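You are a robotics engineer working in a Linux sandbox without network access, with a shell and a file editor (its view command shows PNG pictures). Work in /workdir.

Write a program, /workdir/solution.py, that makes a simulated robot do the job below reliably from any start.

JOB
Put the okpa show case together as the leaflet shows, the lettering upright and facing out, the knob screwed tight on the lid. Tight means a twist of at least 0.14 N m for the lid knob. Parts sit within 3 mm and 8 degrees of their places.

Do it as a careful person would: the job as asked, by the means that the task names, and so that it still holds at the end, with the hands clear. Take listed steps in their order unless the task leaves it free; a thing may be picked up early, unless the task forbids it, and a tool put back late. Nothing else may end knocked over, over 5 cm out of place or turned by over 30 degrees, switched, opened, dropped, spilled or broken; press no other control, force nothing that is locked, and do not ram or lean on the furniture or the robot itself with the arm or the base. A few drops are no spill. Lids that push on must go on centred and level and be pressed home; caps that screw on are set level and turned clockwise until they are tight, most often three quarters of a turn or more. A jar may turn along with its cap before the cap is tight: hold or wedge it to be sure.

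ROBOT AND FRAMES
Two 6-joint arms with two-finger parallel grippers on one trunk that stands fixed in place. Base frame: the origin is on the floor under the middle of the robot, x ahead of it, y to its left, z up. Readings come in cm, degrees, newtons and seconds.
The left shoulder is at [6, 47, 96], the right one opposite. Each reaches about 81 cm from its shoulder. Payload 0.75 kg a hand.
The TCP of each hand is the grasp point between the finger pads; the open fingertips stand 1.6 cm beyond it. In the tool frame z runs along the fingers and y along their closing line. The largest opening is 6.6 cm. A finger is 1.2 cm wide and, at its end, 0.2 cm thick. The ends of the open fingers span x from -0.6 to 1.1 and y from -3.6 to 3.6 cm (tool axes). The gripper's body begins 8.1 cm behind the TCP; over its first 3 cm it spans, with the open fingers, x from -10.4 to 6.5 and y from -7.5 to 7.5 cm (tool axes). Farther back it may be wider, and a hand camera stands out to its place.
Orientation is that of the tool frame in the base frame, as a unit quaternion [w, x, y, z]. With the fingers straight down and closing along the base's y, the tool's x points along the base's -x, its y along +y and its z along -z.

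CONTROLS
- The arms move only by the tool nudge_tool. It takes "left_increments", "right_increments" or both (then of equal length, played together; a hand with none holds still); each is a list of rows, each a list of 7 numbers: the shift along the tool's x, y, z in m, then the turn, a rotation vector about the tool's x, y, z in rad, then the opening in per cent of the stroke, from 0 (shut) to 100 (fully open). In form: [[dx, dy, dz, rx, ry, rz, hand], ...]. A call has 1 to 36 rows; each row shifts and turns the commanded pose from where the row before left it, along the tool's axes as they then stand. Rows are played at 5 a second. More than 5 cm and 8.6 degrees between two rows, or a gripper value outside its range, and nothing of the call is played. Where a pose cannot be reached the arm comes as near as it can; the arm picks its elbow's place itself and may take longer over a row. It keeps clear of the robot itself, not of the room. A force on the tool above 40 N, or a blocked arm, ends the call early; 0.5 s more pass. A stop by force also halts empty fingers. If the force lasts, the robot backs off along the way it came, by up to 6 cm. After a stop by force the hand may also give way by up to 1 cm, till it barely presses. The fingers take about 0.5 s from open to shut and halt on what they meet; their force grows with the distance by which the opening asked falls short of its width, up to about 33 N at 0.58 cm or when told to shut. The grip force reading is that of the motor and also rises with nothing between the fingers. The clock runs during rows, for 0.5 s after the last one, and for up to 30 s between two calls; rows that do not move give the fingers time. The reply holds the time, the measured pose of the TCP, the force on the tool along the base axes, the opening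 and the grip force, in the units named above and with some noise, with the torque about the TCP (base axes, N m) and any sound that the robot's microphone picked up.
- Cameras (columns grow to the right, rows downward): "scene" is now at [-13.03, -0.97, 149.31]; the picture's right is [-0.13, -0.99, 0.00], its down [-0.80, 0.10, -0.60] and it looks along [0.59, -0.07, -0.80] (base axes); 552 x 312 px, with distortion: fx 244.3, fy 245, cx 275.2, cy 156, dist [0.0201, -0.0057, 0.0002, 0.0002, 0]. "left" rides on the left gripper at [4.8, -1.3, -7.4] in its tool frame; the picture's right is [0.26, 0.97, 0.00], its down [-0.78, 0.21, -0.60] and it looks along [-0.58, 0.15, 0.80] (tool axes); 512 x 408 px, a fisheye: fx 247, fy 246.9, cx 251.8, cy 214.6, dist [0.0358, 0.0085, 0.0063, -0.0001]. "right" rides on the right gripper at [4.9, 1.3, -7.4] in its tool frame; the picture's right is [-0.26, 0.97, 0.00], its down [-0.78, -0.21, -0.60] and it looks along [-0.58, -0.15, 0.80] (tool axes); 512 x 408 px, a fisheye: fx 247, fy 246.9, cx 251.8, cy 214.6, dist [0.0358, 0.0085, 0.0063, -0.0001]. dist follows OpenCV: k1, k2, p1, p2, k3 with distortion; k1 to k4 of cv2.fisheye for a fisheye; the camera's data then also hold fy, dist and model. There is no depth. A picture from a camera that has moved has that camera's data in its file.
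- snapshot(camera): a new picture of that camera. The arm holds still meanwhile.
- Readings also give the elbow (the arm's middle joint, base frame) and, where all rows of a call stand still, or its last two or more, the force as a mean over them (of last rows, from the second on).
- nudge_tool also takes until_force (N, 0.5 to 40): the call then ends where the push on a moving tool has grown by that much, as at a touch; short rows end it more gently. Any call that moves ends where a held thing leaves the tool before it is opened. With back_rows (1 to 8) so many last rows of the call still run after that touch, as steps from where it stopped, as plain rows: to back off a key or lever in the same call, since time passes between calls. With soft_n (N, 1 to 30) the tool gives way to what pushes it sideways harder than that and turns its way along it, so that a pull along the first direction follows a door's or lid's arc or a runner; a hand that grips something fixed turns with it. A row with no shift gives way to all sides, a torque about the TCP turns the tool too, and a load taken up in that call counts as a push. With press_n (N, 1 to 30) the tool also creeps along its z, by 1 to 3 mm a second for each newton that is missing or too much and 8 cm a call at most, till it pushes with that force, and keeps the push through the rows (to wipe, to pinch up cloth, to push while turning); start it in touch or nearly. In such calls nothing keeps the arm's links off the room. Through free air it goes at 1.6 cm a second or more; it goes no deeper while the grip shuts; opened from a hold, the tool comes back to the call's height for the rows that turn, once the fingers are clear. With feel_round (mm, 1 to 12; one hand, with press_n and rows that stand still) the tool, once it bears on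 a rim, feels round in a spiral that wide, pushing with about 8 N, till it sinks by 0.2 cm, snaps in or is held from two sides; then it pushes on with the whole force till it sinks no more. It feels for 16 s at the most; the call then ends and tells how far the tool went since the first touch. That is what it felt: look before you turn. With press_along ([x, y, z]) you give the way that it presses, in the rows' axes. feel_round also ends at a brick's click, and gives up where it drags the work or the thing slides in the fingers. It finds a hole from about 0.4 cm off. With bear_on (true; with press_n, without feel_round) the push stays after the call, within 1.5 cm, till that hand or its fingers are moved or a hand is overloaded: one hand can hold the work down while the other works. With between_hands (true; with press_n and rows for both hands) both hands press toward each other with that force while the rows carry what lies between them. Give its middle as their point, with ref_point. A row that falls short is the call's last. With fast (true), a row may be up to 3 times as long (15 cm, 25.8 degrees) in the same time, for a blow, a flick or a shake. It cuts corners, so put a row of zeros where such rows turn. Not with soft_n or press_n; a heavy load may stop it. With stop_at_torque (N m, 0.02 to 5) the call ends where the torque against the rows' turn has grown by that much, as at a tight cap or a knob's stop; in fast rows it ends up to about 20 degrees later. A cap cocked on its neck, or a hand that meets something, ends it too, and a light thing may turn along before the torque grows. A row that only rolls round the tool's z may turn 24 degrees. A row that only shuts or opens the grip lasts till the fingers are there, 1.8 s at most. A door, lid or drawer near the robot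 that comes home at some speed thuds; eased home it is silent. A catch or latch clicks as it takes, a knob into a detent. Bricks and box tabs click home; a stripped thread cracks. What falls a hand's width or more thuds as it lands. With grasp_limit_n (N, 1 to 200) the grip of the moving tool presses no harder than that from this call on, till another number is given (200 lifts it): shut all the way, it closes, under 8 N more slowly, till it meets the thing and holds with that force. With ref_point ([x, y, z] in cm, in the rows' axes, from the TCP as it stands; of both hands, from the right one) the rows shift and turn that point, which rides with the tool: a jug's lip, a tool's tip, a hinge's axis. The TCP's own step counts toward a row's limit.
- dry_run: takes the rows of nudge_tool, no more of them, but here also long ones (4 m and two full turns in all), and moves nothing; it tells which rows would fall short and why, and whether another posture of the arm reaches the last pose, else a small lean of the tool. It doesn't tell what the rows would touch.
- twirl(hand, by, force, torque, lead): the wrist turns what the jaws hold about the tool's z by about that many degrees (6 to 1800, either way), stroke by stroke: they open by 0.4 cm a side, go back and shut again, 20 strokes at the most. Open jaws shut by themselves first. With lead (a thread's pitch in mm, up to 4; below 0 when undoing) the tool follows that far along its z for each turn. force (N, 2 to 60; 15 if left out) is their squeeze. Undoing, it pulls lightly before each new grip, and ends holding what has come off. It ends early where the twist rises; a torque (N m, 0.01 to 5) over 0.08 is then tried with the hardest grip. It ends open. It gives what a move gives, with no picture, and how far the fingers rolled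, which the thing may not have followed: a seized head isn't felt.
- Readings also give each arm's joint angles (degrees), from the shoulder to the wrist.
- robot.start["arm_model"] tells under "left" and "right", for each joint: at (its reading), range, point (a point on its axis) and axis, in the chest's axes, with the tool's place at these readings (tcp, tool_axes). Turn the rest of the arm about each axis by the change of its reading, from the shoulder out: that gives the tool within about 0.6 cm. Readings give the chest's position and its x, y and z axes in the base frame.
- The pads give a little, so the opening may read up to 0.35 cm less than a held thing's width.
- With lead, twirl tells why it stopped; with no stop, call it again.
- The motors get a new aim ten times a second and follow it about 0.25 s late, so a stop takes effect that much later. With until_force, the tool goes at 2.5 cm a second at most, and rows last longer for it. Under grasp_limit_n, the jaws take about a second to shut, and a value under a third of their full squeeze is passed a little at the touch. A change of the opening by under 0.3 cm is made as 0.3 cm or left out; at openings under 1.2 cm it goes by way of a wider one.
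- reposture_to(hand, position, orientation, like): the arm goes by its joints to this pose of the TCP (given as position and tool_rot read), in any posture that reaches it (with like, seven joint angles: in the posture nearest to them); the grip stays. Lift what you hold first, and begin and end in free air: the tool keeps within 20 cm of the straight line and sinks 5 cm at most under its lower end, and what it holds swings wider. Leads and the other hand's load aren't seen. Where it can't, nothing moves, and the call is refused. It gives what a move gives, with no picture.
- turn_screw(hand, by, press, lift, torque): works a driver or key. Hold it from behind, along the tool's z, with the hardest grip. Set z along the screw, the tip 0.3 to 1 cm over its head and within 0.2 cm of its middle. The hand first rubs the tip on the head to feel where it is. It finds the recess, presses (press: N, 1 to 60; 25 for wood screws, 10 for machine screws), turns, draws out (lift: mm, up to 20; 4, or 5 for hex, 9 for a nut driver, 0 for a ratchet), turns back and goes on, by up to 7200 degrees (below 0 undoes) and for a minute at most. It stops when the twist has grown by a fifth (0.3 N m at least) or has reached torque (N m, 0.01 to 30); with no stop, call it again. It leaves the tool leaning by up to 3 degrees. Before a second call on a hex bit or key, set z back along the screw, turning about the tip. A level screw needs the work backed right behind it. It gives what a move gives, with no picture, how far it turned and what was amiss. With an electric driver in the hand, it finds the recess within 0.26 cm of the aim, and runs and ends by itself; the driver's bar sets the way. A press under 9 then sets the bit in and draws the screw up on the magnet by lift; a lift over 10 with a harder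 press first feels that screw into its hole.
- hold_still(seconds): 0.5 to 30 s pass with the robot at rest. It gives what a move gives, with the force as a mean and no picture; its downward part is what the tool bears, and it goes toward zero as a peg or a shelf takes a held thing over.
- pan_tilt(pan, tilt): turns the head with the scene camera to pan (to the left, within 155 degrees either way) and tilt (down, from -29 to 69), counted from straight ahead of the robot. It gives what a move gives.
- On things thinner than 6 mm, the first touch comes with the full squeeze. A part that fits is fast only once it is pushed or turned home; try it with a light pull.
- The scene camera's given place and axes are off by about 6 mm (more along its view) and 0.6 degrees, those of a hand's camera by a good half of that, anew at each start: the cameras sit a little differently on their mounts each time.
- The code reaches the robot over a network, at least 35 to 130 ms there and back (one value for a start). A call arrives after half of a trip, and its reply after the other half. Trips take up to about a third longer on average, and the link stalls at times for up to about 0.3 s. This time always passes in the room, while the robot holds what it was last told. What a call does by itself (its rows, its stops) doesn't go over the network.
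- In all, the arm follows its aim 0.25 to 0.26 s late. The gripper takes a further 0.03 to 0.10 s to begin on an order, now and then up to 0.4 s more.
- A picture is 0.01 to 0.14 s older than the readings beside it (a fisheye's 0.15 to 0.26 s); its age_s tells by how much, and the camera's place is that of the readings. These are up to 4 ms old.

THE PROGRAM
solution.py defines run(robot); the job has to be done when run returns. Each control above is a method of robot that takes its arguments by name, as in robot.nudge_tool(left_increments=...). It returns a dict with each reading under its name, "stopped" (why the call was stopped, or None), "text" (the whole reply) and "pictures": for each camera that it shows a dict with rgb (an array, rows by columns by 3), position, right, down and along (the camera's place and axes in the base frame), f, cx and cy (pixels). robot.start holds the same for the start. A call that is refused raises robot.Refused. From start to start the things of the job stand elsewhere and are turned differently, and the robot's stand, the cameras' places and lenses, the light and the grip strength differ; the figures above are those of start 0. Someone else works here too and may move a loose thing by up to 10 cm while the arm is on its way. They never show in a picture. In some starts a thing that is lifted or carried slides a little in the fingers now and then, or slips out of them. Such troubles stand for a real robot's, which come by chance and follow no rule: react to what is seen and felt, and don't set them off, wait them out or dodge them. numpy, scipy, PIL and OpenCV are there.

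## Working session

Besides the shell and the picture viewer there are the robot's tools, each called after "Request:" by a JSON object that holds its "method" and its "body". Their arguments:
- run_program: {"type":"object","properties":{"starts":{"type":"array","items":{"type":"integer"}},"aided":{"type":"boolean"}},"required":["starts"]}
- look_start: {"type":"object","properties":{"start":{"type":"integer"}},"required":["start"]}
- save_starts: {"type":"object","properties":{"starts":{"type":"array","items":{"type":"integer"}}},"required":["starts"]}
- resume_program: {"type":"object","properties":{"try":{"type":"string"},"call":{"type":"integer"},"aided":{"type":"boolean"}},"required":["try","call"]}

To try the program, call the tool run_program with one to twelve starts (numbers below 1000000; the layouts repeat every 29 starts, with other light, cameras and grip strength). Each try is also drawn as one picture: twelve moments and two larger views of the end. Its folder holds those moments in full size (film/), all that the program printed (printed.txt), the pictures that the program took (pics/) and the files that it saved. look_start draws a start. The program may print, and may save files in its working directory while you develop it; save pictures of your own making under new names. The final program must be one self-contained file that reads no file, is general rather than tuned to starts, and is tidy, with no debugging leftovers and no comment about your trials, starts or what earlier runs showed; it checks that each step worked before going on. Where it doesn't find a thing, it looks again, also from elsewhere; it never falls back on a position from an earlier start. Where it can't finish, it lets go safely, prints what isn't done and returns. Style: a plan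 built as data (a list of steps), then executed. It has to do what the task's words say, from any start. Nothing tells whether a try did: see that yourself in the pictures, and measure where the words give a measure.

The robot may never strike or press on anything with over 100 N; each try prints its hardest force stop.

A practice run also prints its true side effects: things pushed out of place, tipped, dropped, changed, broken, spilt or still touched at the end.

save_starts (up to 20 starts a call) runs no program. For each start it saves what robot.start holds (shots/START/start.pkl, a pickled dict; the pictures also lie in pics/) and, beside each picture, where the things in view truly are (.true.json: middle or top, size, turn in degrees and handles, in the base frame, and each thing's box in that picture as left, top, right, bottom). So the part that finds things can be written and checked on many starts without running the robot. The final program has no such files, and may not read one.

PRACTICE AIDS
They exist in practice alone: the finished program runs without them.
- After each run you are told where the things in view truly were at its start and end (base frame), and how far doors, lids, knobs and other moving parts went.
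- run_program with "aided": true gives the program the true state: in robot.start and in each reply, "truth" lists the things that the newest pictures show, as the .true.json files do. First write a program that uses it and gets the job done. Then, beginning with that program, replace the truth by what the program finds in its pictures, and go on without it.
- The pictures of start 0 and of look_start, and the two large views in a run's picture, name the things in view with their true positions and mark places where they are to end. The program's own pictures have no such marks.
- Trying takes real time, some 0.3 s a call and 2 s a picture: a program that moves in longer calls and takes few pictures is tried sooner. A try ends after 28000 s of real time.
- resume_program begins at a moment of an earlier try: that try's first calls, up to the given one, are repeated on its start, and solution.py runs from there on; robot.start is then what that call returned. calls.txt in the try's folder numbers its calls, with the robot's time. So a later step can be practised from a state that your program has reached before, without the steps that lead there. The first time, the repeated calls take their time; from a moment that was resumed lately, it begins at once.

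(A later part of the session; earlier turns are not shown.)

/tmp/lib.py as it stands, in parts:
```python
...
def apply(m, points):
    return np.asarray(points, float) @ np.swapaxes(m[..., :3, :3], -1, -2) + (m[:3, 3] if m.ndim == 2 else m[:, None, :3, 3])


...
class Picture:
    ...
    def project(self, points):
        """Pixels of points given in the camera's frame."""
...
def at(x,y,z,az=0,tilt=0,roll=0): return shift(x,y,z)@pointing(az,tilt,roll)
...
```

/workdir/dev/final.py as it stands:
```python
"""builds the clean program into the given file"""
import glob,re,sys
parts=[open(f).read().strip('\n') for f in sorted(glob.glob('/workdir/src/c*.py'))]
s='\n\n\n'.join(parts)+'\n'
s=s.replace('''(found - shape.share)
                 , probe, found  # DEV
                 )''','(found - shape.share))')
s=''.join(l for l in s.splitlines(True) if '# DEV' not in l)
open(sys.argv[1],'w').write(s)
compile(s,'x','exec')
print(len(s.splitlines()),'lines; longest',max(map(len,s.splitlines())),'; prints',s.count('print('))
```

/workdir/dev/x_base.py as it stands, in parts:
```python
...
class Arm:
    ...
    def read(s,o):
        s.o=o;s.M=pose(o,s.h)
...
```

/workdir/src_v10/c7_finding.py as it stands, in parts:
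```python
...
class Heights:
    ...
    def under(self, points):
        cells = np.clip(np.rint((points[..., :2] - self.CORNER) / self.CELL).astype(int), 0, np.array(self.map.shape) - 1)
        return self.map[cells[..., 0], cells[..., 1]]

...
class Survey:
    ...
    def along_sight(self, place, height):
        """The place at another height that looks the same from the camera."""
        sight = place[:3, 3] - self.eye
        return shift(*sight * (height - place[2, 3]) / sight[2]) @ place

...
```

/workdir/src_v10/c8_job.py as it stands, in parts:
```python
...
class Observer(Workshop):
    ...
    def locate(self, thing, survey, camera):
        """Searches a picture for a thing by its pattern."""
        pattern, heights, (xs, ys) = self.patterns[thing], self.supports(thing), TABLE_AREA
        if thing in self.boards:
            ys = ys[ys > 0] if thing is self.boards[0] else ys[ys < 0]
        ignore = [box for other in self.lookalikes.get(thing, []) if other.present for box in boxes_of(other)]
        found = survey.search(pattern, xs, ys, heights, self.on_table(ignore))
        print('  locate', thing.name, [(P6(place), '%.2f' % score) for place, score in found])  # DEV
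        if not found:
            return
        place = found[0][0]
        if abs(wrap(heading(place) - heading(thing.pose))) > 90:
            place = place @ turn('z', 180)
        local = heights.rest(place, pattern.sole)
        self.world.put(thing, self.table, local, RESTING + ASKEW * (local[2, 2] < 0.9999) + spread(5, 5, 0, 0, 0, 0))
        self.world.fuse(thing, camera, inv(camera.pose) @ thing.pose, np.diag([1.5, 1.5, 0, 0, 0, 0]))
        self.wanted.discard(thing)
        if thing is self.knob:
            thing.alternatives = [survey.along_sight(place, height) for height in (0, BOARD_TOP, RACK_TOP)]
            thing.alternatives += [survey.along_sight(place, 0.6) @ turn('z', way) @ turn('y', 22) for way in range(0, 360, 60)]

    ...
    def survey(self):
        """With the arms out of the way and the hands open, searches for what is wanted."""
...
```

```bash
cd /workdir && cat src/c7_finding.py; cat dev/l139.py
```

```text
# ------------------------------------------------------------------------------------------ finding

TABLE_AREA = np.arange(24, 82, 1.5), np.arange(-63, 64, 1.5)


def filled(half_x, half_y, z, count=5):
    return grid(np.linspace(-half_x, half_x, count), np.linspace(-half_y, half_y, count), [z])


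def ring(half_x, half_y, z, count=6):
    corners = np.c_[oblong(half_x, half_y), np.full(4, z)]
    return np.linspace(corners, np.roll(corners, 1, 0), count, endpoint=False).reshape(-1, 3)


@dataclass
class Pattern:
    """How a thing looks from afar: patches (points, tint, weight), the headings to try, the score that it needs, and its sole."""
    patches: list
    headings: range
    enough: float
    sole: np.ndarray


def rim_pattern(height, white):
    rim = [(ring(*SOCKET_AT + step, height), 'blue', 0.5) for step in (-0.7, 0.7)]
    return Pattern(rim + [(ring(15.2, 11.7, height / 2), 'blue', -0.6), (ring(7.5, 4, height), 'blue', -0.6), (filled(8, 4.5, height), 'white', white)],
                   range(0, 180, 6), 0.55 + 0.75 * max(white, 0), ring(*SOCKET_AT, 0))


def leaflet_pattern():
    """Only its lower half stands out against the table."""
    def lower(points):
        return apply(turn('y', LEAFLET_LEAN) @ shift(z=LEAFLET[1] / 2) @ turn('y', -90), points[points[:, 0] < 0])

    return Pattern([(lower(ring(14.4, 19.9, 0, 14)), 'white', 0.7), (lower(filled(11, 17, 0, 8)), 'white', 0.3),
                    (lower(ring(16.8, 22.3, 0, 14)), 'white', -0.8)], range(-30, 31, 5), 0.4, np.zeros((1, 3)))


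PLINTH_PATTERN, FRAME_PATTERN, LEAFLET_PATTERN = rim_pattern(PLINTH_TOP, 0.6), rim_pattern(FRAME_HEIGHT, -0.3), leaflet_pattern()
BOARD_PATCHES = [(ring(15, 13, BOARD_TOP, 10), 'wood', 0.5), (ring(15, 13, BOARD_TOP, 10), 'any', 0.3),
                 (filled(12, 10, BOARD_TOP), 'any', 0.3), (filled(1.5, 11, BOARD_TOP) + 7.5 * X, 'wood', 0.3),
                 (ring(17.5, 15.5, 0.5, 10), 'wood', -0.7), (ring(17.5, 15.5, 0.5, 10), 'any', -0.3)]
FRAME_ON_BOARD = ring(*SOCKET_AT[::-1], BOARD_TOP + FRAME_HEIGHT) - 5.5 * X, 'blue', 0.4
LETTERING = grid([PANE_STANDS[0][0, 3]], np.linspace(-8, 8, 17), [8.4, 9.9]), 'red', 0.5
POST_BOARD_PATTERN, PANE_BOARD_PATTERN = (Pattern(BOARD_PATCHES + [load], range(-30, 31, 5), 0.5, np.zeros((1, 3)))
                                          for load in (FRAME_ON_BOARD, LETTERING))
LID_PATTERN = Pattern([(ring(10.2, 6.7, LID_PLATE[1]), 'white', 0.6), (ring(6, 4, LID_PLATE[1]), 'white', 0.4),
                       (ring(12.5, 9, 1), 'white', -0.6)], range(0, 180, 6), 0.4, filled(9.4, 5.9, 0, 9))
KNOB_PATTERN = Pattern([(ring(0.7, 0.7, 1.5, 2), 'red', 1), (ring(2.8, 2.8, 1.2, 3), 'red', -1.5)], range(1), 0.5, ring(0.5, 0.5, 0, 1))
LYING_PATTERN = Pattern([(grid(np.linspace(-7, 7, 15), [-0.6, 0, 0.6], [1.2]), 'changed', 1), (ring(10, 3, 1, 10), 'changed', -0.6)],
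                        range(0, 180, 9), 0.25, grid(np.linspace(-7.5, 7.5, 31), [-0.4, 0.4], [0]))
STANDING_PATTERN = Pattern([(grid([0], [-0.6, 0, 0.6], np.linspace(0, POST_LENGTH, 15)), 'changed', 1),
                            (apply(turn('y', -90) @ shift(POST_LENGTH / 2), ring(12, 3, 0, 10)), 'changed', -0.6)],
                           range(1), 0.4, ring(0.5, 0.5, 0, 1))
POST_LYING = shift(-POST_LENGTH / 2, 0, POST_HALF) @ turn('y', 90)


class Heights:
    """A map of how high the given boxes stand above the table."""
    CELL, CORNER = 0.25, np.array([0.0, -100.0])

    def __init__(self, boxes):
        self.map = np.zeros((480, 800), np.float32)
        tops = [apply(at, grid(*zip(low, high))) for at, (low, high) in boxes]
        for corners in sorted(tops, key=lambda corners: corners[:, 2].max()):
            cells = np.rint((corners[:, :2] - self.CORNER) / self.CELL).astype(np.int32)
            cv2.fillConvexPoly(self.map, cv2.convexHull(cells[:, ::-1].copy()), float(corners[:, 2].max()))

    def under(self, points):
        cells = np.clip(np.rint((points[..., :2] - self.CORNER) / self.CELL).astype(int), 0, np.array(self.map.shape) - 1)
        return self.map[cells[..., 0], cells[..., 1]]

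    def rest(self, place, sole):
        """The pose in which a thing with this sole comes to rest when it is let down at this level place."""
        slopes = [(-0.5, 0.5) if extent > 4 else (0, 0) for extent in np.ptp(sole[:, :2], axis=0)]
        points, levers = apply(place, sole), np.c_[np.ones(len(sole)), sole[:, :2]]
        rise, slope_x, slope_y = linprog([1, 0, 0], -levers, points[:, 2] - self.under(points), bounds=[(None, None), *slopes]).x
        return place @ exp(np.r_[0, 0, rise, np.arctan(slope_y), -np.arctan(slope_x), 0])


class Survey:
    """A picture as maps of how blue, wooden, red and white it is beside the table; the camera's pose is in the table's frame."""

    def __init__(self, picture, camera, front=None):
        self.picture, self.eye, self.back = picture, camera[:3, 3], inv(camera)
        pixels = self.pixels(grid(*TABLE_AREA, [0]))
        self.table = np.median(picture.colours(pixels[None, picture.contains(pixels)])[0], 0)
        red, green, blue = np.moveaxis((picture.rgb + 3) / (self.table + 3), -1, 0)
        total = red + green + blue
        coolness, redness = (blue - red) / total, ramp((red - green) / total, 0.15, 0.25)
        self.maps = {'blue': ramp(coolness, 0.08, 0.16), 'red': redness,
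                     'wood': ramp(-coolness, 0.07, 0.13) * ramp(coolness, -0.33, -0.27) * (1 - redness),
                     'white': ramp(np.log(total / 3), 0.05, 0.22) * ramp(np.abs(coolness), 0.13, 0.07)}
        self.maps['any'] = np.max([*self.maps.values(), ramp((2 * green - red - blue) / total, 0.03, 0.06)], 0)
        self.front = self.front_edge() if front is None else front

    def compare(self, earlier):
        """Adds a map of what has changed since an earlier picture from the same place, leaving out soft shadows."""
        change = np.log((self.picture.rgb + 15) / (earlier.rgb + 15))
        change = cv2.GaussianBlur(change, (0, 0), 0.7) - cv2.medianBlur(np.uint8(np.clip(128 + 200 * change, 0, 255)), 21) / 200 + 0.64
        self.maps['changed'] = ramp(np.linalg.norm(change, axis=2), 0.06, 0.2)

    def front_edge(self):
        """Going away from the robot, the x at which the dark before the table gives way to its top."""
        xs, ys = np.arange(20, 40, 0.2), np.arange(-24, 25, 2)
        light = self.picture.colours(self.pixels(grid(xs, ys, [0])).reshape(len(xs), len(ys), 2)).sum(2)
        return xs[np.argmax(np.percentile(light, 60, axis=1) > 0.72 * self.table.sum())] + 0.3

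    def along_sight(self, place, height):
        """The place at another height that looks the same from the camera."""
        sight = place[:3, 3] - self.eye
        return shift(*sight * (height - place[2, 3]) / sight[2]) @ place

    def pixels(self, points):
        return self.picture.project(apply(self.back, points))

    def mask(self, boxes):
        """1 in the picture, but 0 over these boxes."""
        out = np.ones(self.picture.rgb.shape[:2], np.float32)
        for at, (low, high) in boxes:
            outline = self.pixels(apply(at, box_points(low - 0.5, high + 0.5, 6)))
            cv2.fillConvexPoly(out, cv2.convexHull(np.rint(outline).astype(np.int32)), 0)
        return out

    def search(self, pattern, xs, ys, heights, ignore=(), count=1):
        """The best places for a pattern over this area, of different headings, with their scores; the ignored boxes do not count."""
        mask = self.mask(ignore)
        maps = {tint: (self.maps[tint] * mask).astype(np.float32) for _, tint, _ in pattern.patches}

        def rate(options):
            places = turn('z', options[:, 2])
            places[:, :2, 3] = options[:, :2]
            places[:, 2, 3] = np.percentile(heights.under(apply(places, pattern.sole)), 65, axis=1)
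            scores = 0
            for points, tint, weight in pattern.patches:
                points = apply(places, points)
                columns, rows = np.moveaxis(self.pixels(points).astype(np.float32), -1, 0)
                scores += weight * (cv2.remap(maps[tint], columns, rows, cv2.INTER_LINEAR) * (points[..., 0] > self.front)).mean(1)
            return options[scores.argmax()], places[scores.argmax()], scores.max()

        best, *others = sorted((rate(grid(xs, ys, [yaw])) for yaw in pattern.headings), key=lambda result: -result[2])
        for step in (0.5, 0.2):
            steps = step * np.arange(-3, 4)
            best = rate(best[0] + grid(steps, steps, 3 * steps * (len(pattern.headings) > 1)))
        return [(place, score) for _, place, score in [best] + others[:count - 1] if score >= pattern.enough]


import sys;sys.path.insert(0,'/workdir/dev')
from off import *
import json
from PIL import Image
j,log0=state('048_start139',449);lib.VERBOSE=0;w=j.world
World.seen=World.jumped=lambda *a:None
f='runs/047_start139/pics/673_scene.png';d=json.load(open(f[:-3]+'json'));d['rgb']=np.array(Image.open(f).convert('RGB'));p=Picture(d)
w.loosen(j.plinth,RESTING);j.recognise(p,j.scene_camera)
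s=Survey(p,inv(j.table.pose)@j.scene_camera.pose,j.front);j.locate(j.knob,s,j.scene_camera);print(j.knob.pose[:3,3],[a[:3,3] for a in j.knob.alternatives[:3]])
```

```bash
cd /workdir && export OMP_NUM_THREADS=1 && python3 - <<'E'
import re
p='src/c7_finding.py';s=open(p).read()
s=s.replace('''    def pixels(self, points):
        return self.picture.project(apply(self.back, points))
''','''    def first_hit(self, place, heights):
        """Of the places that look the same from the camera, the highest one that lies on a support."""
        options = (self.along_sight(place, height) for height in np.unique(heights.map)[::-1])
        return next((at for at in options if abs(heights.under(at[:3, 3]) - at[2, 3]) < 0.1), place)

    def pixels(self, points):
        return self.picture.project(apply(self.back, points))
''')
open(p,'w').write(s)
p='src/c8_job.py';s=open(p).read()
s=s.replace('''        place = found[0][0]
        if abs(wrap''','''        place = found[0][0]
        if thing is self.knob and self.lid.seat is not None:
            place = survey.first_hit(place, heights)
        if abs(wrap''')
open(p,'w').write(s)
E
cat build.sh; cat dev/off.py | head -60; ./build.sh; python3 dev/l139.py
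```

```text
#!/bin/bash
# build.sh EXPERIMENT : development build
cd /workdir
cat src/c*.py dev/common.py "$@" dev/tail.py > solution.py
python3 -m py_compile solution.py
"""offline helpers: exec the development build and walk a log"""
import glob,pickle,sys,os
os.chdir('/workdir');sys.path.insert(0,'/workdir/dev')
_src=''.join(open(f).read() for f in sorted(glob.glob('src/c*.py'))+['dev/common.py','dev/tail.py'])
open('/tmp/lib.py','w').write(_src);sys.path.insert(0,'/tmp')
import lib
from lib import *
from builtins import print
from sheet import sheet
def load(run):
    return pickle.load(open(glob.glob(f'/workdir/runs/{int(run):03d}_*')[0]+'/log.pkl','rb'))['log']
class Fake:
    Refused=Exception
    def __init__(s,start): s.start=start;s.log=[0]
def offline(log):
    lib.LINK=Fake(log[0][2]);lib.VERBOSE=0;World.seen=World.jumped=lambda *a:None
    return Robot(lib.LINK)
def overlay(pic,C,shape,solids=(),scale=2,box=None,col=(0,255,0),img=None,spacing=3):
    if img is None: img=cv2.resize(pic.rgb.astype(np.uint8),None,fx=scale,fy=scale,interpolation=cv2.INTER_CUBIC)
    p=probes(shape,C,pic,solids,spacing)
    if p is not None:
        for u in (pic.project(apply(inv(C),p.point))+.5)*scale-.5: cv2.circle(img,(int(u[0]+.5),int(u[1]+.5)),0 if scale<3 else 1,col,-1)
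    return img
def dims(make,d,views,its=8,sd=.15,verbose=True):
    """views: (picture, C, cov, other solids)"""
    d=np.array(d,float);d0=d.copy()
    for it in range(its):
        H=np.eye(len(d))/sd**2;g=-(d-d0)/sd**2;sh=make(d);st=[];out=[]
        for pic,C,cov,sol in views:
            so=sol+[box_planes(*b) for b in sh.screens]
            m=match(pic,sh,C,cov,so)
            if m is None or m.found.sum()<10: out.append(None);continue
            out.append(m);p=m.probe;px,n,offs,G,L=scan(pic,m.camera,p,3);e,q=nearest_edges(offs,G,L)
            t=np.array([np.linalg.norm(x-sh.edges[k].start)/np.linalg.norm(sh.edges[k].end-sh.edges[k].start) for x,k in zip(p.point,p.edge)])
            def pr(s,x):
                P=np.array([s.edges[k].start*(1-u)+s.edges[k].end*u for k,u in zip(p.edge,t)]);return (pic.project(apply(inv(m.camera@exp(x)),P))*n).sum(1)
            b=pr(sh,np.zeros(6));Jd=np.array([pr(make(d+1e-4*v),np.zeros(6))-b for v in np.eye(len(d))]).T/1e-4;Jc=np.array([pr(sh,1e-5*v)-b for v in np.eye(6)]).T/1e-5
            w=np.minimum(1,8/np.bincount(p.edge)[p.edge])*q**2/(1+(e/(1.5 if it<3 else .7))**2)**2/.3**2;pri=np.linalg.inv(cov)
            Hc=Jc.T@(Jc*w[:,None])+pri;Xc=Jc.T@(Jd*w[:,None])
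            H+=Jd.T@(Jd*w[:,None])-Xc.T@np.linalg.solve(Hc,Xc);g+=Jd.T@(w*e)-Xc.T@np.linalg.solve(Hc,Jc.T@(w*e)-pri@log(inv(C)@m.camera))
            st.append((m.share,np.sqrt(np.mean(e[m.found]**2))))
        d=d+np.linalg.solve(H,g)
        if verbose and it in(0,its-2,its-1): print(np.round(d,3).tolist(),np.mean(st,0),len(st))
    print(' sd',np.round(np.sqrt(np.diag(np.linalg.inv(H))),3).tolist());return d,out

_logs={}
def state(run,n):
    """job, and the log of that run"""
    import io
    j=lib._U(open(f'/workdir/runs/{run}/state{n}.pkl','rb')).load()
    if run not in _logs: _logs[run]=pickle.load(open(f'/workdir/runs/{run}/log.pkl','rb'))['log']
    lib.LINK=j.link=Fake(_logs[run][0][2]);return j,_logs[run]
def picture_at(log,n):
    while log[n][0]!='snapshot': n-=1
    c=log[n][1]['camera'];return Picture(log[n][2]['pictures'][c]),c
  locate knob [(array([ 54.2, -13.7,   0. ,   0. ,   0. ,   0. ]), '0.97')]
[ 38.28 -10.36  91.8 ] [array([ 54.2, -13.7,   0. ]), array([ 53.39, -13.53,   0.9 ]), array([ 51.78, -13.19,   2.7 ])]
```

```bash
cd /workdir && export OMP_NUM_THREADS=1 && python3 dev/final.py /workdir/solution.py && cp solution.py final_v3.py && rm -rf src_v11 && cp -r src src_v11 && wc solution.py && diff final_v2.py final_v3.py; grep -n "DEV\|truth\|open(" solution.py
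```

```text
2391 lines; longest 152 ; prints 3
  2391  14785 122762 solution.py
1374a1375,1379
>     def first_hit(self, place, heights):
>         """Of the places that look the same from the camera, the highest one that lies on a support."""
>         options = (self.along_sight(place, height) for height in np.unique(heights.map)[::-1])
>         return next((at for at in options if abs(heights.under(at[:3, 3]) - at[2, 3]) < 0.1), place)
> 
1743a1749,1750
>         if thing is self.knob and self.lid.seat is not None:
>             place = survey.first_hit(place, heights)
1864a1872
> SPIRAL = np.tile(circle(1, 6), (3, 1)) * np.linspace(0.2, 0.6, 18)[:, None]
1982a1991,1996
>     def rub(self, move, offset, height):
>         """The knob's hole is barely wider than the stud; a knob that bears on the stud's tip is led round under the push."""
>         for aside in SPIRAL:
>             if move.height() > move.depth - 0.45:
>                 self.press(move.place.arm, shift(*aside) @ offset @ move.tool(height), 0.2)
> 
1995c2009
<         sunk = 0.22 if move.part is self.knob else 0.4
---
>         sunk = 0.3 if move.part is self.knob else 0.4
1999a2014,2015
>             elif move.base is self.lid:
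>                 self.rub(move, offset, depth - dip)
2052a2069,2070
>         if lid.fitting.astray() < 0.6:
>             self.world.put(lid, lid.parent, lid.seat, LAID_IN)
2057c2075
<             if self.enter(move, aside, attempt < 2) and self.lower(move, attempt < 5):
---
>             if self.enter(move, aside, attempt < 2 or move.base is self.lid) and self.lower(move, attempt < 5):
```

Request:
{"method": "run_program", "body": {"starts": [149,150,151,152,153,154,155,156,157,158,159,160]}}

```text
start 149: the program ran to its end; ended at 926 s after 539 calls; force stops 0; side effects: none; picture: runs/053_start149/film.png
truly, at the start (base frame, cm): show case plinth middle [48.7, 7.0, 75.3], turned -105.0 degrees; corner post middle [59.1, 49.7, 82.6], turned 86.0 degrees; corner post middle [58.7, 43.7, 82.6], turned -94.0 degrees; corner post middle [58.3, 37.8, 82.6], turned 176.0 degrees; corner post middle [58.0, 31.8, 82.6], turned -4.0 degrees; top frame middle [40.5, 40.4, 75.8], turned -94.0 degrees; lettered pane middle [51.9, -26.2, 81.2], turned -86.0 degrees; short pane middle [55.6, -25.9, 81.2], turned -86.0 degrees; short pane middle [59.3, -25.7, 81.2], turned -86.0 degrees; long plain pane middle [62.9, -25.4, 81.2], turned -86.0 degrees; show case lid middle [41.0, -23.7, 76.8], turned 86.0 degrees; lid knob middle [40.4, 39.9, 76.1], turned 86.0 degrees; post board middle [46.0, 40.0, 75.3], turned -94.0 degrees; pane board middle [48.3, -26.5, 75.5], turned -86.0 degrees
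truly, at the end (base frame, cm): show case plinth middle [38.8, 7.0, 75.3], turned -89.0 degrees; corner post middle [31.0, -4.7, 82.3], turned 1.0 degrees; corner post middle [30.6, 18.3, 82.3], turned -89.0 degrees; top frame middle [38.8, 7.0, 90.2], turned 91.0 degrees; lettered pane middle [30.8, 6.8, 82.9], turned -89.0 degrees; short pane middle [39.1, -4.5, 82.9], turned 1.0 degrees; show case lid middle [38.8, 6.9, 92.3], turned -89.0 degrees; lid knob middle [38.8, 6.9, 94.3], turned 61.0 degrees; post board middle [46.0, 40.0, 75.3], turned -94.0 degrees; pane board middle [48.3, -26.5, 75.5], turned -86.0 degrees
The show case is together.

start 150: the program ran to its end; ended at 1035 s after 620 calls; force stops 0; side effects: none; picture: runs/053_start150/film.png
truly, at the start (base frame, cm): show case plinth middle [44.5, -0.8, 75.3], turned -16.0 degrees; corner post middle [58.2, 40.8, 82.6], turned 90.0 degrees; corner post middle [58.2, 34.8, 82.6], turned -90.0 degrees; corner post middle [58.3, 28.8, 82.6], turned -180.0 degrees; corner post middle [58.3, 22.8, 82.6], turned 0.0 degrees; top frame middle [40.3, 30.1, 75.8], turned -90.0 degrees; lettered pane middle [51.5, -30.3, 81.2], turned -92.0 degrees; short pane middle [55.2, -30.4, 81.2], turned -92.0 degrees; short pane middle [58.9, -30.5, 81.2], turned -92.0 degrees; long plain pane middle [62.6, -30.6, 81.2], turned -92.0 degrees; show case lid middle [38.5, -35.1, 76.8], turned 98.0 degrees; lid knob middle [40.3, 29.6, 76.1], turned 90.0 degrees; post board middle [45.8, 30.2, 75.3], turned -90.0 degrees
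truly, at the end (base frame, cm): show case plinth middle [41.1, 4.7, 75.3], turned -4.0 degrees; corner post middle [29.0, -2.4, 82.3], turned -4.0 degrees; corner post middle [53.2, 11.8, 82.3], turned 175.0 degrees; corner post middle [30.3, 13.6, 82.3], turned -94.0 degrees; top frame middle [41.1, 4.7, 90.2], turned 175.0 degrees; lettered pane middle [40.4, -3.3, 82.9], turned -5.0 degrees; short pane middle [29.6, 5.6, 82.9], turned -95.0 degrees; long plain pane middle [41.7, 12.7, 82.9], turned -5.0 degrees; show case lid middle [41.0, 4.7, 92.3], turned -5.0 degrees; lid knob middle [41.0, 4.7, 94.3], turned 56.0 degrees; post board middle [45.8, 30.2, 75.3], turned -90.0 degrees; pane board middle [47.9, -30.1, 75.5], turned -92.0 degrees
draw the plinth within reach: the plinth did not follow the fingers
The show case is together.

start 151: the program ran to its end; ended at 1003 s after 602 calls; force stops 0; side effects: none; picture: runs/053_start151/film.png
truly, at the start (base frame, cm): show case plinth middle [55.2, -4.4, 75.3], turned -92.0 degrees; corner post middle [61.8, 39.2, 82.6], turned 91.0 degrees; corner post middle [61.9, 33.2, 82.6], turned -89.0 degrees; corner post middle [62.0, 27.2, 82.6], turned -179.0 degrees; corner post middle [62.2, 21.2, 82.6], turned 1.0 degrees; top frame middle [44.0, 28.3, 75.8], turned -89.0 degrees; lettered pane middle [51.1, -35.5, 81.2], turned -90.0 degrees; short pane middle [54.8, -35.5, 81.2], turned -90.0 degrees; short pane middle [58.5, -35.5, 81.2], turned -90.0 degrees; long plain pane middle [62.2, -35.5, 81.2], turned -90.0 degrees; show case lid middle [39.3, -42.5, 76.8], turned -102.0 degrees; lid knob middle [44.0, 27.8, 76.1], turned 91.0 degrees; yellow t-shirt middle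 [65.0, 54.4, 77.5], its own corners (two of the hem, then the upper outer ends) [[64.5, 46.3, 74.2], [62.7, 53.9, 74.1], [74.8, 56.0, 74.1], [57.7, 48.3, 74.3]], the middle of its top edge [70.3, 63.6, 74.2], 17% lying open
truly, at the end (base frame, cm): show case plinth middle [38.4, -7.0, 75.3], turned -92.0 degrees; corner post middle [30.0, -18.2, 82.3], turned -2.0 degrees; corner post middle [46.7, 4.2, 82.3], turned 178.0 degrees; corner post middle [30.7, 4.8, 82.3], turned -92.0 degrees; top frame middle [38.3, -7.0, 90.2], turned -92.0 degrees; lettered pane middle [30.4, -6.7, 82.9], turned -92.0 degrees; short pane middle [38.8, 4.5, 82.9], turned -2.0 degrees; short pane middle [38.0, -18.5, 82.9], turned -2.0 degrees; show case lid middle [38.2, -6.9, 92.3], turned -92.0 degrees; lid knob middle [38.2, -6.9, 94.3], turned 178.0 degrees; pane board middle [47.5, -35.5, 75.5], turned -90.0 degrees; post board middle [49.5, 28.4, 75.3], turned -89.0 degrees
set the top frame on the posts: the top frame is not where it was
lay the lid in the frame: the arm stopped on its way: stopped in row 10 (right hand): the held thing left the tool; the commanded pose is now the measured one
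The show case is together.

start 152: the program ran to its end; ended at 938 s after 548 calls; force stops 0; side effects: none; picture: runs/053_start152/film.png
truly, at the start (base frame, cm): show case plinth middle [51.7, 2.3, 75.3], turned 178.0 degrees; corner post middle [59.0, 42.6, 82.6], turned 98.0 degrees; corner post middle [59.8, 36.6, 82.6], turned -82.0 degrees; corner post middle [60.6, 30.7, 82.6], turned -172.0 degrees; corner post middle [61.4, 24.7, 82.6], turned 8.0 degrees; top frame middle [42.5, 29.7, 75.8], turned -82.0 degrees; lettered pane middle [50.6, -31.1, 81.2], turned -89.0 degrees; short pane middle [54.3, -31.1, 81.2], turned -89.0 degrees; short pane middle [58.0, -31.0, 81.2], turned -89.0 degrees; long plain pane middle [61.7, -31.0, 81.2], turned -89.0 degrees; show case lid middle [40.5, -33.4, 76.8], turned 96.0 degrees; lid knob middle [42.6, 29.2, 76.1], turned 98.0 degrees; pane board middle [47.1, -31.2, 75.5], turned -89.0 degrees; yellow t-shirt middle [65.0, 59.4, 77.5], its own corners (two of the hem, then the upper outer ends) [[64.5, 51.3, 74.2], [62.7, 58.9, 74.1], [74.8, 61.0, 74.1], [57.7, 53.3, 74.3]], the middle of its top edge [70.3, 68.6, 74.2], 17% lying open
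truly, at the end (base frame, cm): show case plinth middle [42.1, -5.2, 75.3], turned 178.0 degrees; corner post middle [53.8, 2.4, 82.3], turned 177.0 degrees; corner post middle [30.8, 3.2, 82.3], turned -92.0 degrees; corner post middle [53.3, -13.6, 82.3], turned 88.0 degrees; corner post middle [30.3, -12.8, 82.3], turned -2.0 degrees; top frame middle [42.1, -5.2, 90.2], turned -2.0 degrees; lettered pane middle [41.7, -13.2, 82.9], turned -2.0 degrees; short pane middle [30.5, -4.9, 82.9], turned -92.0 degrees; long plain pane middle [42.3, 2.8, 82.9], turned 178.0 degrees; show case lid middle [42.0, -5.2, 92.3], turned 177.0 degrees; lid knob middle [42.0, -5.2, 94.3], turned 164.0 degrees; pane board middle [47.1, -31.2, 75.5], turned -89.0 degrees; post board middle [48.0, 30.5, 75.3], turned -82.0 degrees
The show case is together.

start 153: the program ran to its end; ended at 886 s after 531 calls; force stops 0; side effects: none; picture: runs/053_start153/film.png
truly, at the start (base frame, cm): show case plinth middle [49.1, -4.4, 75.3], turned 180.0 degrees; corner post middle [60.9, 36.7, 82.6], turned 88.0 degrees; corner post middle [60.7, 30.7, 82.6], turned -92.0 degrees; corner post middle [60.5, 24.7, 82.6], turned 178.0 degrees; corner post middle [60.2, 18.7, 82.6], turned -2.0 degrees; top frame middle [42.3, 30.2, 75.8], turned -105.0 degrees; lettered pane middle [50.7, -36.3, 81.2], turned -93.0 degrees; short pane middle [54.4, -36.5, 81.2], turned -93.0 degrees; short pane middle [58.1, -36.7, 81.2], turned -93.0 degrees; long plain pane middle [61.8, -36.9, 81.2], turned -93.0 degrees; show case lid middle [39.3, -35.7, 76.8], turned -93.0 degrees; lid knob middle [64.5, 12.6, 75.8], turned -129.0 degrees; post board middle [48.0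, 26.7, 75.3], turned -92.0 degrees; pane board middle [47.1, -36.1, 75.5], turned -93.0 degrees
truly, at the end (base frame, cm): show case plinth middle [41.4, -8.4, 75.3], turned -180.0 degrees; corner post middle [29.9, -16.4, 82.3], turned 0.0 degrees; corner post middle [29.9, -0.4, 82.3], turned -90.0 degrees; corner post middle [52.9, -0.3, 82.3], turned -180.0 degrees; corner post middle [52.9, -16.4, 82.3], turned 90.0 degrees; top frame middle [41.5, -8.4, 90.2], turned 180.0 degrees; lettered pane middle [41.4, -16.4, 82.9], turned 0.0 degrees; short pane middle [53.0, -8.4, 82.9], turned 90.0 degrees; short pane middle [29.9, -8.4, 82.9], turned -90.0 degrees; long plain pane middle [41.5, -0.4, 82.9], turned 180.0 degrees; show case lid middle [41.5, -8.4, 92.3], turned -180.0 degrees; lid knob middle [41.5, -8.4, 94.3], turned -132.0 degrees; pane board middle [47.1, -36.1, 75.5], turned -93.0 degrees; post board middle [48.0, 26.7, 75.3], turned -92.0 degrees
The show case is together.

start 154: the program ran to its end; ended at 967 s after 604 calls; force stops 0; side effects: none; picture: runs/053_start154/film.png
truly, at the start (base frame, cm): show case plinth middle [46.5, 7.9, 75.3], turned 174.0 degrees; corner post middle [55.3, 50.0, 82.6], turned 90.0 degrees; corner post middle [55.3, 44.0, 82.6], turned -90.0 degrees; corner post middle [55.3, 38.0, 82.6], turned 180.0 degrees; corner post middle [55.3, 32.0, 82.6], turned 0.0 degrees; top frame middle [37.3, 39.6, 75.8], turned -90.0 degrees; lettered pane middle [46.8, -20.5, 81.2], turned -88.0 degrees; short pane middle [50.5, -20.4, 81.2], turned -88.0 degrees; short pane middle [54.2, -20.3, 81.2], turned -88.0 degrees; long plain pane middle [57.9, -20.2, 81.2], turned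 -88.0 degrees; show case lid middle [35.4, -20.9, 76.8], turned -88.0 degrees; lid knob middle [50.8, 49.3, 76.1], turned 14.0 degrees; pane board middle [43.2, -20.7, 75.5], turned -88.0 degrees; post board middle [42.8, 39.5, 75.3], turned -90.0 degrees
truly, at the end (base frame, cm): show case plinth middle [38.3, 6.7, 75.3], turned -170.0 degrees; corner post middle [28.3, -3.1, 82.3], turned 9.0 degrees; corner post middle [25.6, 12.7, 82.4], turned -80.0 degrees; top frame middle [38.3, 6.7, 90.2], turned 10.0 degrees; lettered pane middle [39.6, -1.2, 82.9], turned 10.0 degrees; short pane middle [26.9, 4.8, 82.9], turned 100.0 degrees; long plain pane middle [36.9, 14.6, 82.9], turned -170.0 degrees; show case lid middle [38.2, 6.7, 92.3], turned 9.0 degrees; lid knob middle [38.2, 6.7, 94.3], turned 22.0 degrees; post board middle [42.8, 39.5, 75.3], turned -90.0 degrees; pane board middle [43.2, -20.7, 75.5], turned -88.0 degrees
lay the lid in the frame: the arm stopped on its way: stopped in row 9 (right hand): the held thing left the tool; the commanded pose is now the measured one
The show case is together.

start 155: the program ran to its end; ended at 867 s after 522 calls; force stops 0; side effects: none; picture: runs/053_start155/film.png
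truly, at the start (base frame, cm): show case plinth middle [42.5, 1.2, 75.3], turned -169.0 degrees; corner post middle [55.9, 43.5, 82.6], turned 92.0 degrees; corner post middle [56.1, 37.5, 82.6], turned -88.0 degrees; corner post middle [56.3, 31.5, 82.6], turned -178.0 degrees; corner post middle [56.5, 25.5, 82.6], turned 2.0 degrees; top frame middle [38.3, 32.4, 75.8], turned -88.0 degrees; lettered pane middle [47.0, -29.1, 81.2], turned -83.0 degrees; short pane middle [50.7, -28.7, 81.2], turned -83.0 degrees; short pane middle [54.3, -28.2, 81.2], turned -83.0 degrees; long plain pane middle [58.0, -27.8, 81.2], turned -83.0 degrees; show case lid middle [35.7, -30.4, 76.8], turned -83.0 degrees; lid knob middle [51.1, 40.1, 76.1], turned -96.0 degrees; pane board middle [43.4, -29.5, 75.5], turned -83.0 degrees; post board middle [43.8, 32.6, 75.3], turned -88.0 degrees
truly, at the end (base frame, cm): show case plinth middle [37.8, -4.5, 75.3], turned -174.0 degrees; corner post middle [27.1, -13.6, 82.3], turned 6.0 degrees; corner post middle [48.4, 4.7, 82.3], turned -174.0 degrees; corner post middle [25.5, 2.3, 82.3], turned -84.0 degrees; top frame middle [37.8, -4.5, 90.2], turned 6.0 degrees; lettered pane middle [38.5, -12.5, 82.9], turned 6.0 degrees; short pane middle [26.3, -5.7, 82.9], turned -84.0 degrees; long plain pane middle [36.9, 3.5, 82.9], turned -174.0 degrees; show case lid middle [37.7, -4.6, 92.3], turned 6.0 degrees; lid knob middle [37.7, -4.6, 94.3], turned -159.0 degrees; post board middle [43.8, 32.6, 75.3], turned -88.0 degrees; pane board middle [43.4, -29.5, 75.5], turned -83.0 degrees
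The show case is together.

start 156: the program ran to its end; ended at 885 s after 528 calls; force stops 0; side effects: none; picture: runs/053_start156/film.png
truly, at the start (base frame, cm): show case plinth middle [47.4, 4.0, 75.3], turned -89.0 degrees; corner post middle [58.4, 46.8, 82.6], turned 95.0 degrees; corner post middle [58.9, 40.8, 82.6], turned -85.0 degrees; corner post middle [59.5, 34.8, 82.6], turned -175.0 degrees; corner post middle [60.0, 28.8, 82.6], turned 5.0 degrees; top frame middle [41.4, 34.8, 75.8], turned -85.0 degrees; lettered pane middle [50.9, -26.2, 81.2], turned -90.0 degrees; short pane middle [54.6, -26.2, 81.2], turned -90.0 degrees; short pane middle [58.3, -26.2, 81.2], turned -90.0 degrees; long plain pane middle [62.0, -26.2, 81.2], turned -90.0 degrees; show case lid middle [39.5, -26.2, 76.8], turned -90.0 degrees; lid knob middle [41.4, 34.3, 76.1], turned 95.0 degrees; pane board middle [47.3, -26.2, 75.5], turned -90.0 degrees; post board middle [46.9, 35.3, 75.3], turned -85.0 degrees
truly, at the end (base frame, cm): show case plinth middle [38.4, 5.5, 75.3], turned -89.0 degrees; corner post middle [30.7, -6.1, 82.3], turned 1.0 degrees; corner post middle [30.1, 16.9, 82.3], turned -89.0 degrees; top frame middle [38.5, 5.5, 90.2], turned 91.0 degrees; lettered pane middle [30.4, 5.4, 82.9], turned -89.0 degrees; short pane middle [38.7, -5.9, 82.9], turned 1.0 degrees; show case lid middle [38.4, 5.6, 92.3], turned -89.0 degrees; lid knob middle [38.4, 5.6, 94.3], turned -171.0 degrees; post board middle [46.9, 35.3, 75.3], turned -85.0 degrees; pane board middle [47.3, -26.2, 75.5], turned -90.0 degrees
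The show case is together.

start 157: the program ran to its end; ended at 879 s after 528 calls; force stops 0; side effects: none; picture: runs/053_start157/film.png
truly, at the start (base frame, cm): show case plinth middle [41.9, -12.6, 75.3], turned -98.0 degrees; corner post middle [54.9, 30.6, 82.6], turned 92.0 degrees; corner post middle [55.0, 24.6, 82.6], turned -88.0 degrees; corner post middle [55.2, 18.6, 82.6], turned -178.0 degrees; corner post middle [55.4, 12.6, 82.6], turned 2.0 degrees; top frame middle [37.2, 19.6, 75.8], turned -88.0 degrees; lettered pane middle [46.0, -44.5, 81.2], turned -94.0 degrees; short pane middle [49.7, -44.7, 81.2], turned -94.0 degrees; short pane middle [53.4, -44.9, 81.2], turned -94.0 degrees; long plain pane middle [57.1, -45.2, 81.2], turned -94.0 degrees; show case lid middle [34.6, -43.8, 76.8], turned -94.0 degrees; lid knob middle [58.6, 6.6, 76.1], turned 2.0 degrees; pane board middle [42.4, -44.2, 75.5], turned -94.0 degrees; yellow t-shirt middle [60.0, 49.4, 77.5], its own corners (two of the hem, then the upper outer ends) [[59.5, 41.3, 74.2], [57.7, 48.9, 74.1], [69.8, 51.0, 74.1], [52.7, 43.3, 74.3]], the middle of its top edge [65.3, 58.6, 74.2], 17% lying open
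truly, at the end (base frame, cm): show case plinth middle [33.0, -9.2, 75.3], turned -91.0 degrees; corner post middle [24.8, -20.5, 82.3], turned -2.0 degrees; corner post middle [41.3, 2.1, 82.3], turned 179.0 degrees; corner post middle [25.3, 2.5, 82.3], turned -91.0 degrees; corner post middle [40.8, -20.9, 82.3], turned 89.0 degrees; top frame middle [33.1, -9.1, 90.2], turned 89.0 degrees; lettered pane middle [25.0, -9.0, 82.9], turned -91.0 degrees; short pane middle [33.3, 2.3, 82.9], turned 179.0 degrees; short pane middle [32.7, -20.7, 82.9], turned -1.0 degrees; show case lid middle [33.2, -9.0, 92.3], turned -91.0 degrees; lid knob middle [33.2, -9.0, 94.3], turned -57.0 degrees; pane board middle [42.4, -44.2, 75.5], turned -94.0 degrees; post board middle [42.7, 19.8, 75.3], turned -88.0 degrees; yellow t-shirt middle [60.0, 49.4, 77.5], its own corners (two of the hem, then the upper outer ends) [[59.5, 41.3, 74.2], [57.7, 48.9, 74.1], [69.8, 51.0, 74.1], [52.7, 43.3, 74.3]], the middle of its top edge [65.3, 58.6, 74.2], 17% lying open
stand post 2 in the plinth: the post has shifted in the fingers
The show case is together.

start 158: the program ran to its end; ended at 884 s after 528 calls; force stops 0; side effects: none; picture: runs/053_start158/film.png
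truly, at the start (base frame, cm): show case plinth middle [47.4, 4.2, 75.3], turned 81.0 degrees; corner post middle [54.3, 46.0, 82.6], turned 90.0 degrees; corner post middle [54.4, 40.0, 82.6], turned -90.0 degrees; corner post middle [54.4, 34.0, 82.6], turned -180.0 degrees; corner post middle [54.4, 28.0, 82.6], turned 0.0 degrees; top frame middle [36.4, 35.4, 75.8], turned -90.0 degrees; lettered pane middle [46.7, -30.8, 81.2], turned -96.0 degrees; short pane middle [50.4, -31.2, 81.2], turned -96.0 degrees; short pane middle [54.1, -31.6, 81.2], turned -96.0 degrees; long plain pane middle [57.7, -31.9, 81.2], turned -96.0 degrees; show case lid middle [35.3, -29.7, 76.8], turned -96.0 degrees; lid knob middle [36.4, 34.9, 76.1], turned 90.0 degrees; yellow t-shirt middle [60.0, 64.4, 77.5], its own corners (two of the hem, then the upper outer ends) [[59.5, 56.3, 74.2], [57.7, 63.9, 74.1], [69.8, 66.0, 74.1], [52.7, 58.3, 74.3]], the middle of its top edge [65.3, 73.6, 74.2], 17% lying open; pane board middle [43.1, -30.5, 75.5], turned -96.0 degrees
truly, at the end (base frame, cm): show case plinth middle [33.1, 4.4, 75.3], turned 90.0 degrees; corner post middle [25.1, -7.2, 82.3], turned 0.0 degrees; corner post middle [25.1, 15.8, 82.3], turned -90.0 degrees; top frame middle [33.2, 4.3, 90.2], turned 90.0 degrees; lettered pane middle [25.1, 4.3, 82.9], turned -90.0 degrees; short pane middle [33.2, -7.1, 82.9], turned 0.0 degrees; show case lid middle [33.2, 4.2, 92.3], turned 90.0 degrees; lid knob middle [33.2, 4.2, 94.3], turned 5.0 degrees; post board middle [41.9, 35.4, 75.3], turned -90.0 degrees; pane board middle [43.1, -30.5, 75.5], turned -96.0 degrees
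The show case is together.

start 159: the program ran to its end; ended at 866 s after 521 calls; force stops 0; side effects: none; picture: runs/053_start159/film.png
truly, at the start (base frame, cm): show case plinth middle [44.7, 8.1, 75.3], turned 0.0 degrees; corner post middle [60.6, 45.2, 82.6], turned 89.0 degrees; corner post middle [60.4, 39.2, 82.6], turned -91.0 degrees; corner post middle [60.3, 33.2, 82.6], turned 179.0 degrees; corner post middle [60.2, 27.2, 82.6], turned -1.0 degrees; top frame middle [42.3, 35.1, 75.8], turned -91.0 degrees; lettered pane middle [51.2, -23.7, 81.2], turned -84.0 degrees; short pane middle [54.9, -23.4, 81.2], turned -84.0 degrees; short pane middle [58.6, -23.0, 81.2], turned -84.0 degrees; long plain pane middle [62.2, -22.6, 81.2], turned -84.0 degrees; show case lid middle [38.3, -27.2, 76.8], turned 81.0 degrees; lid knob middle [55.1, 30.2, 76.1], turned -90.0 degrees; pane board middle [47.6, -24.1, 75.5], turned -84.0 degrees; yellow t-shirt middle [65.0, 64.4, 77.5], its own corners (two of the hem, then the upper outer ends) [[64.5, 56.3, 74.2], [62.7, 63.9, 74.1], [74.8, 66.0, 74.1], [57.7, 58.3, 74.3]], the middle of its top edge [70.3, 73.6, 74.2], 17% lying open
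truly, at the end (base frame, cm): show case plinth middle [41.2, 9.6, 75.3], turned 1.0 degrees; corner post middle [29.8, 1.4, 82.3], turned 1.0 degrees; corner post middle [29.6, 17.4, 82.3], turned -90.0 degrees; top frame middle [41.3, 9.6, 90.2], turned 1.0 degrees; lettered pane middle [41.4, 1.6, 82.9], turned 1.0 degrees; short pane middle [29.7, 9.4, 82.9], turned -89.0 degrees; long plain pane middle [41.1, 17.6, 82.9], turned 1.0 degrees; show case lid middle [41.2, 9.6, 92.3], turned -179.0 degrees; lid knob middle [41.2, 9.6, 94.3], turned 158.0 degrees; post board middle [47.8, 35.0, 75.3], turned -91.0 degrees; pane board middle [47.4, -24.1, 75.5], turned -85.0 degrees
The show case is together.

start 160: the program ran to its end; ended at 890 s after 537 calls; force stops 0; side effects: none; picture: runs/053_start160/film.png
truly, at the start (base frame, cm): show case plinth middle [40.3, -6.7, 75.3], turned -16.0 degrees; corner post middle [55.9, 36.3, 82.6], turned 88.0 degrees; corner post middle [55.7, 30.3, 82.6], turned -92.0 degrees; corner post middle [55.5, 24.3, 82.6], turned 178.0 degrees; corner post middle [55.4, 18.3, 82.6], turned -2.0 degrees; top frame middle [37.6, 26.4, 75.8], turned -92.0 degrees; lettered pane middle [46.7, -38.3, 81.2], turned -91.0 degrees; short pane middle [50.4, -38.4, 81.2], turned -91.0 degrees; short pane middle [54.1, -38.4, 81.2], turned -91.0 degrees; long plain pane middle [57.8, -38.5, 81.2], turned -91.0 degrees; show case lid middle [35.3, -38.1, 76.8], turned -91.0 degrees; lid knob middle [55.4, 10.8, 75.8], turned -89.0 degrees; pane board middle [43.1, -38.2, 75.5], turned -91.0 degrees; yellow t-shirt middle [60.0, 54.4, 77.5], its own corners (two of the hem, then the upper outer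 ends) [[59.5, 46.3, 74.2], [57.7, 53.9, 74.1], [69.8, 56.0, 74.1], [52.7, 48.3, 74.3]], the middle of its top edge [65.3, 63.6, 74.2], 17% lying open; post board middle [43.1, 26.2, 75.3], turned -92.0 degrees
truly, at the end (base frame, cm): show case plinth middle [36.8, -7.0, 75.3], turned -3.0 degrees; corner post middle [24.8, -14.4, 82.3], turned -3.0 degrees; corner post middle [25.7, 1.5, 82.3], turned -94.0 degrees; corner post middle [48.7, 0.4, 82.3], turned 177.0 degrees; top frame middle [36.8, -7.1, 90.2], turned -3.0 degrees; lettered pane middle [36.3, -15.1, 82.9], turned -3.0 degrees; short pane middle [25.2, -6.5, 82.9], turned -93.0 degrees; long plain pane middle [37.2, 1.0, 82.9], turned 177.0 degrees; show case lid middle [36.9, -7.0, 92.3], turned -3.0 degrees; lid knob middle [36.9, -7.0, 94.3], turned -79.0 degrees; pane board middle [43.1, -38.3, 75.5], turned -91.0 degrees; post board middle [43.1, 26.2, 75.3], turned -92.0 degrees; yellow t-shirt middle [60.0, 54.4, 77.5], its own corners (two of the hem, then the upper outer ends) [[59.5, 46.3, 74.2], [57.7, 53.9, 74.1], [69.8, 56.0, 74.1], [52.7, 48.3, 74.3]], the middle of its top edge [65.3, 63.6, 74.2], 17% lying open
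The show case is together.
```

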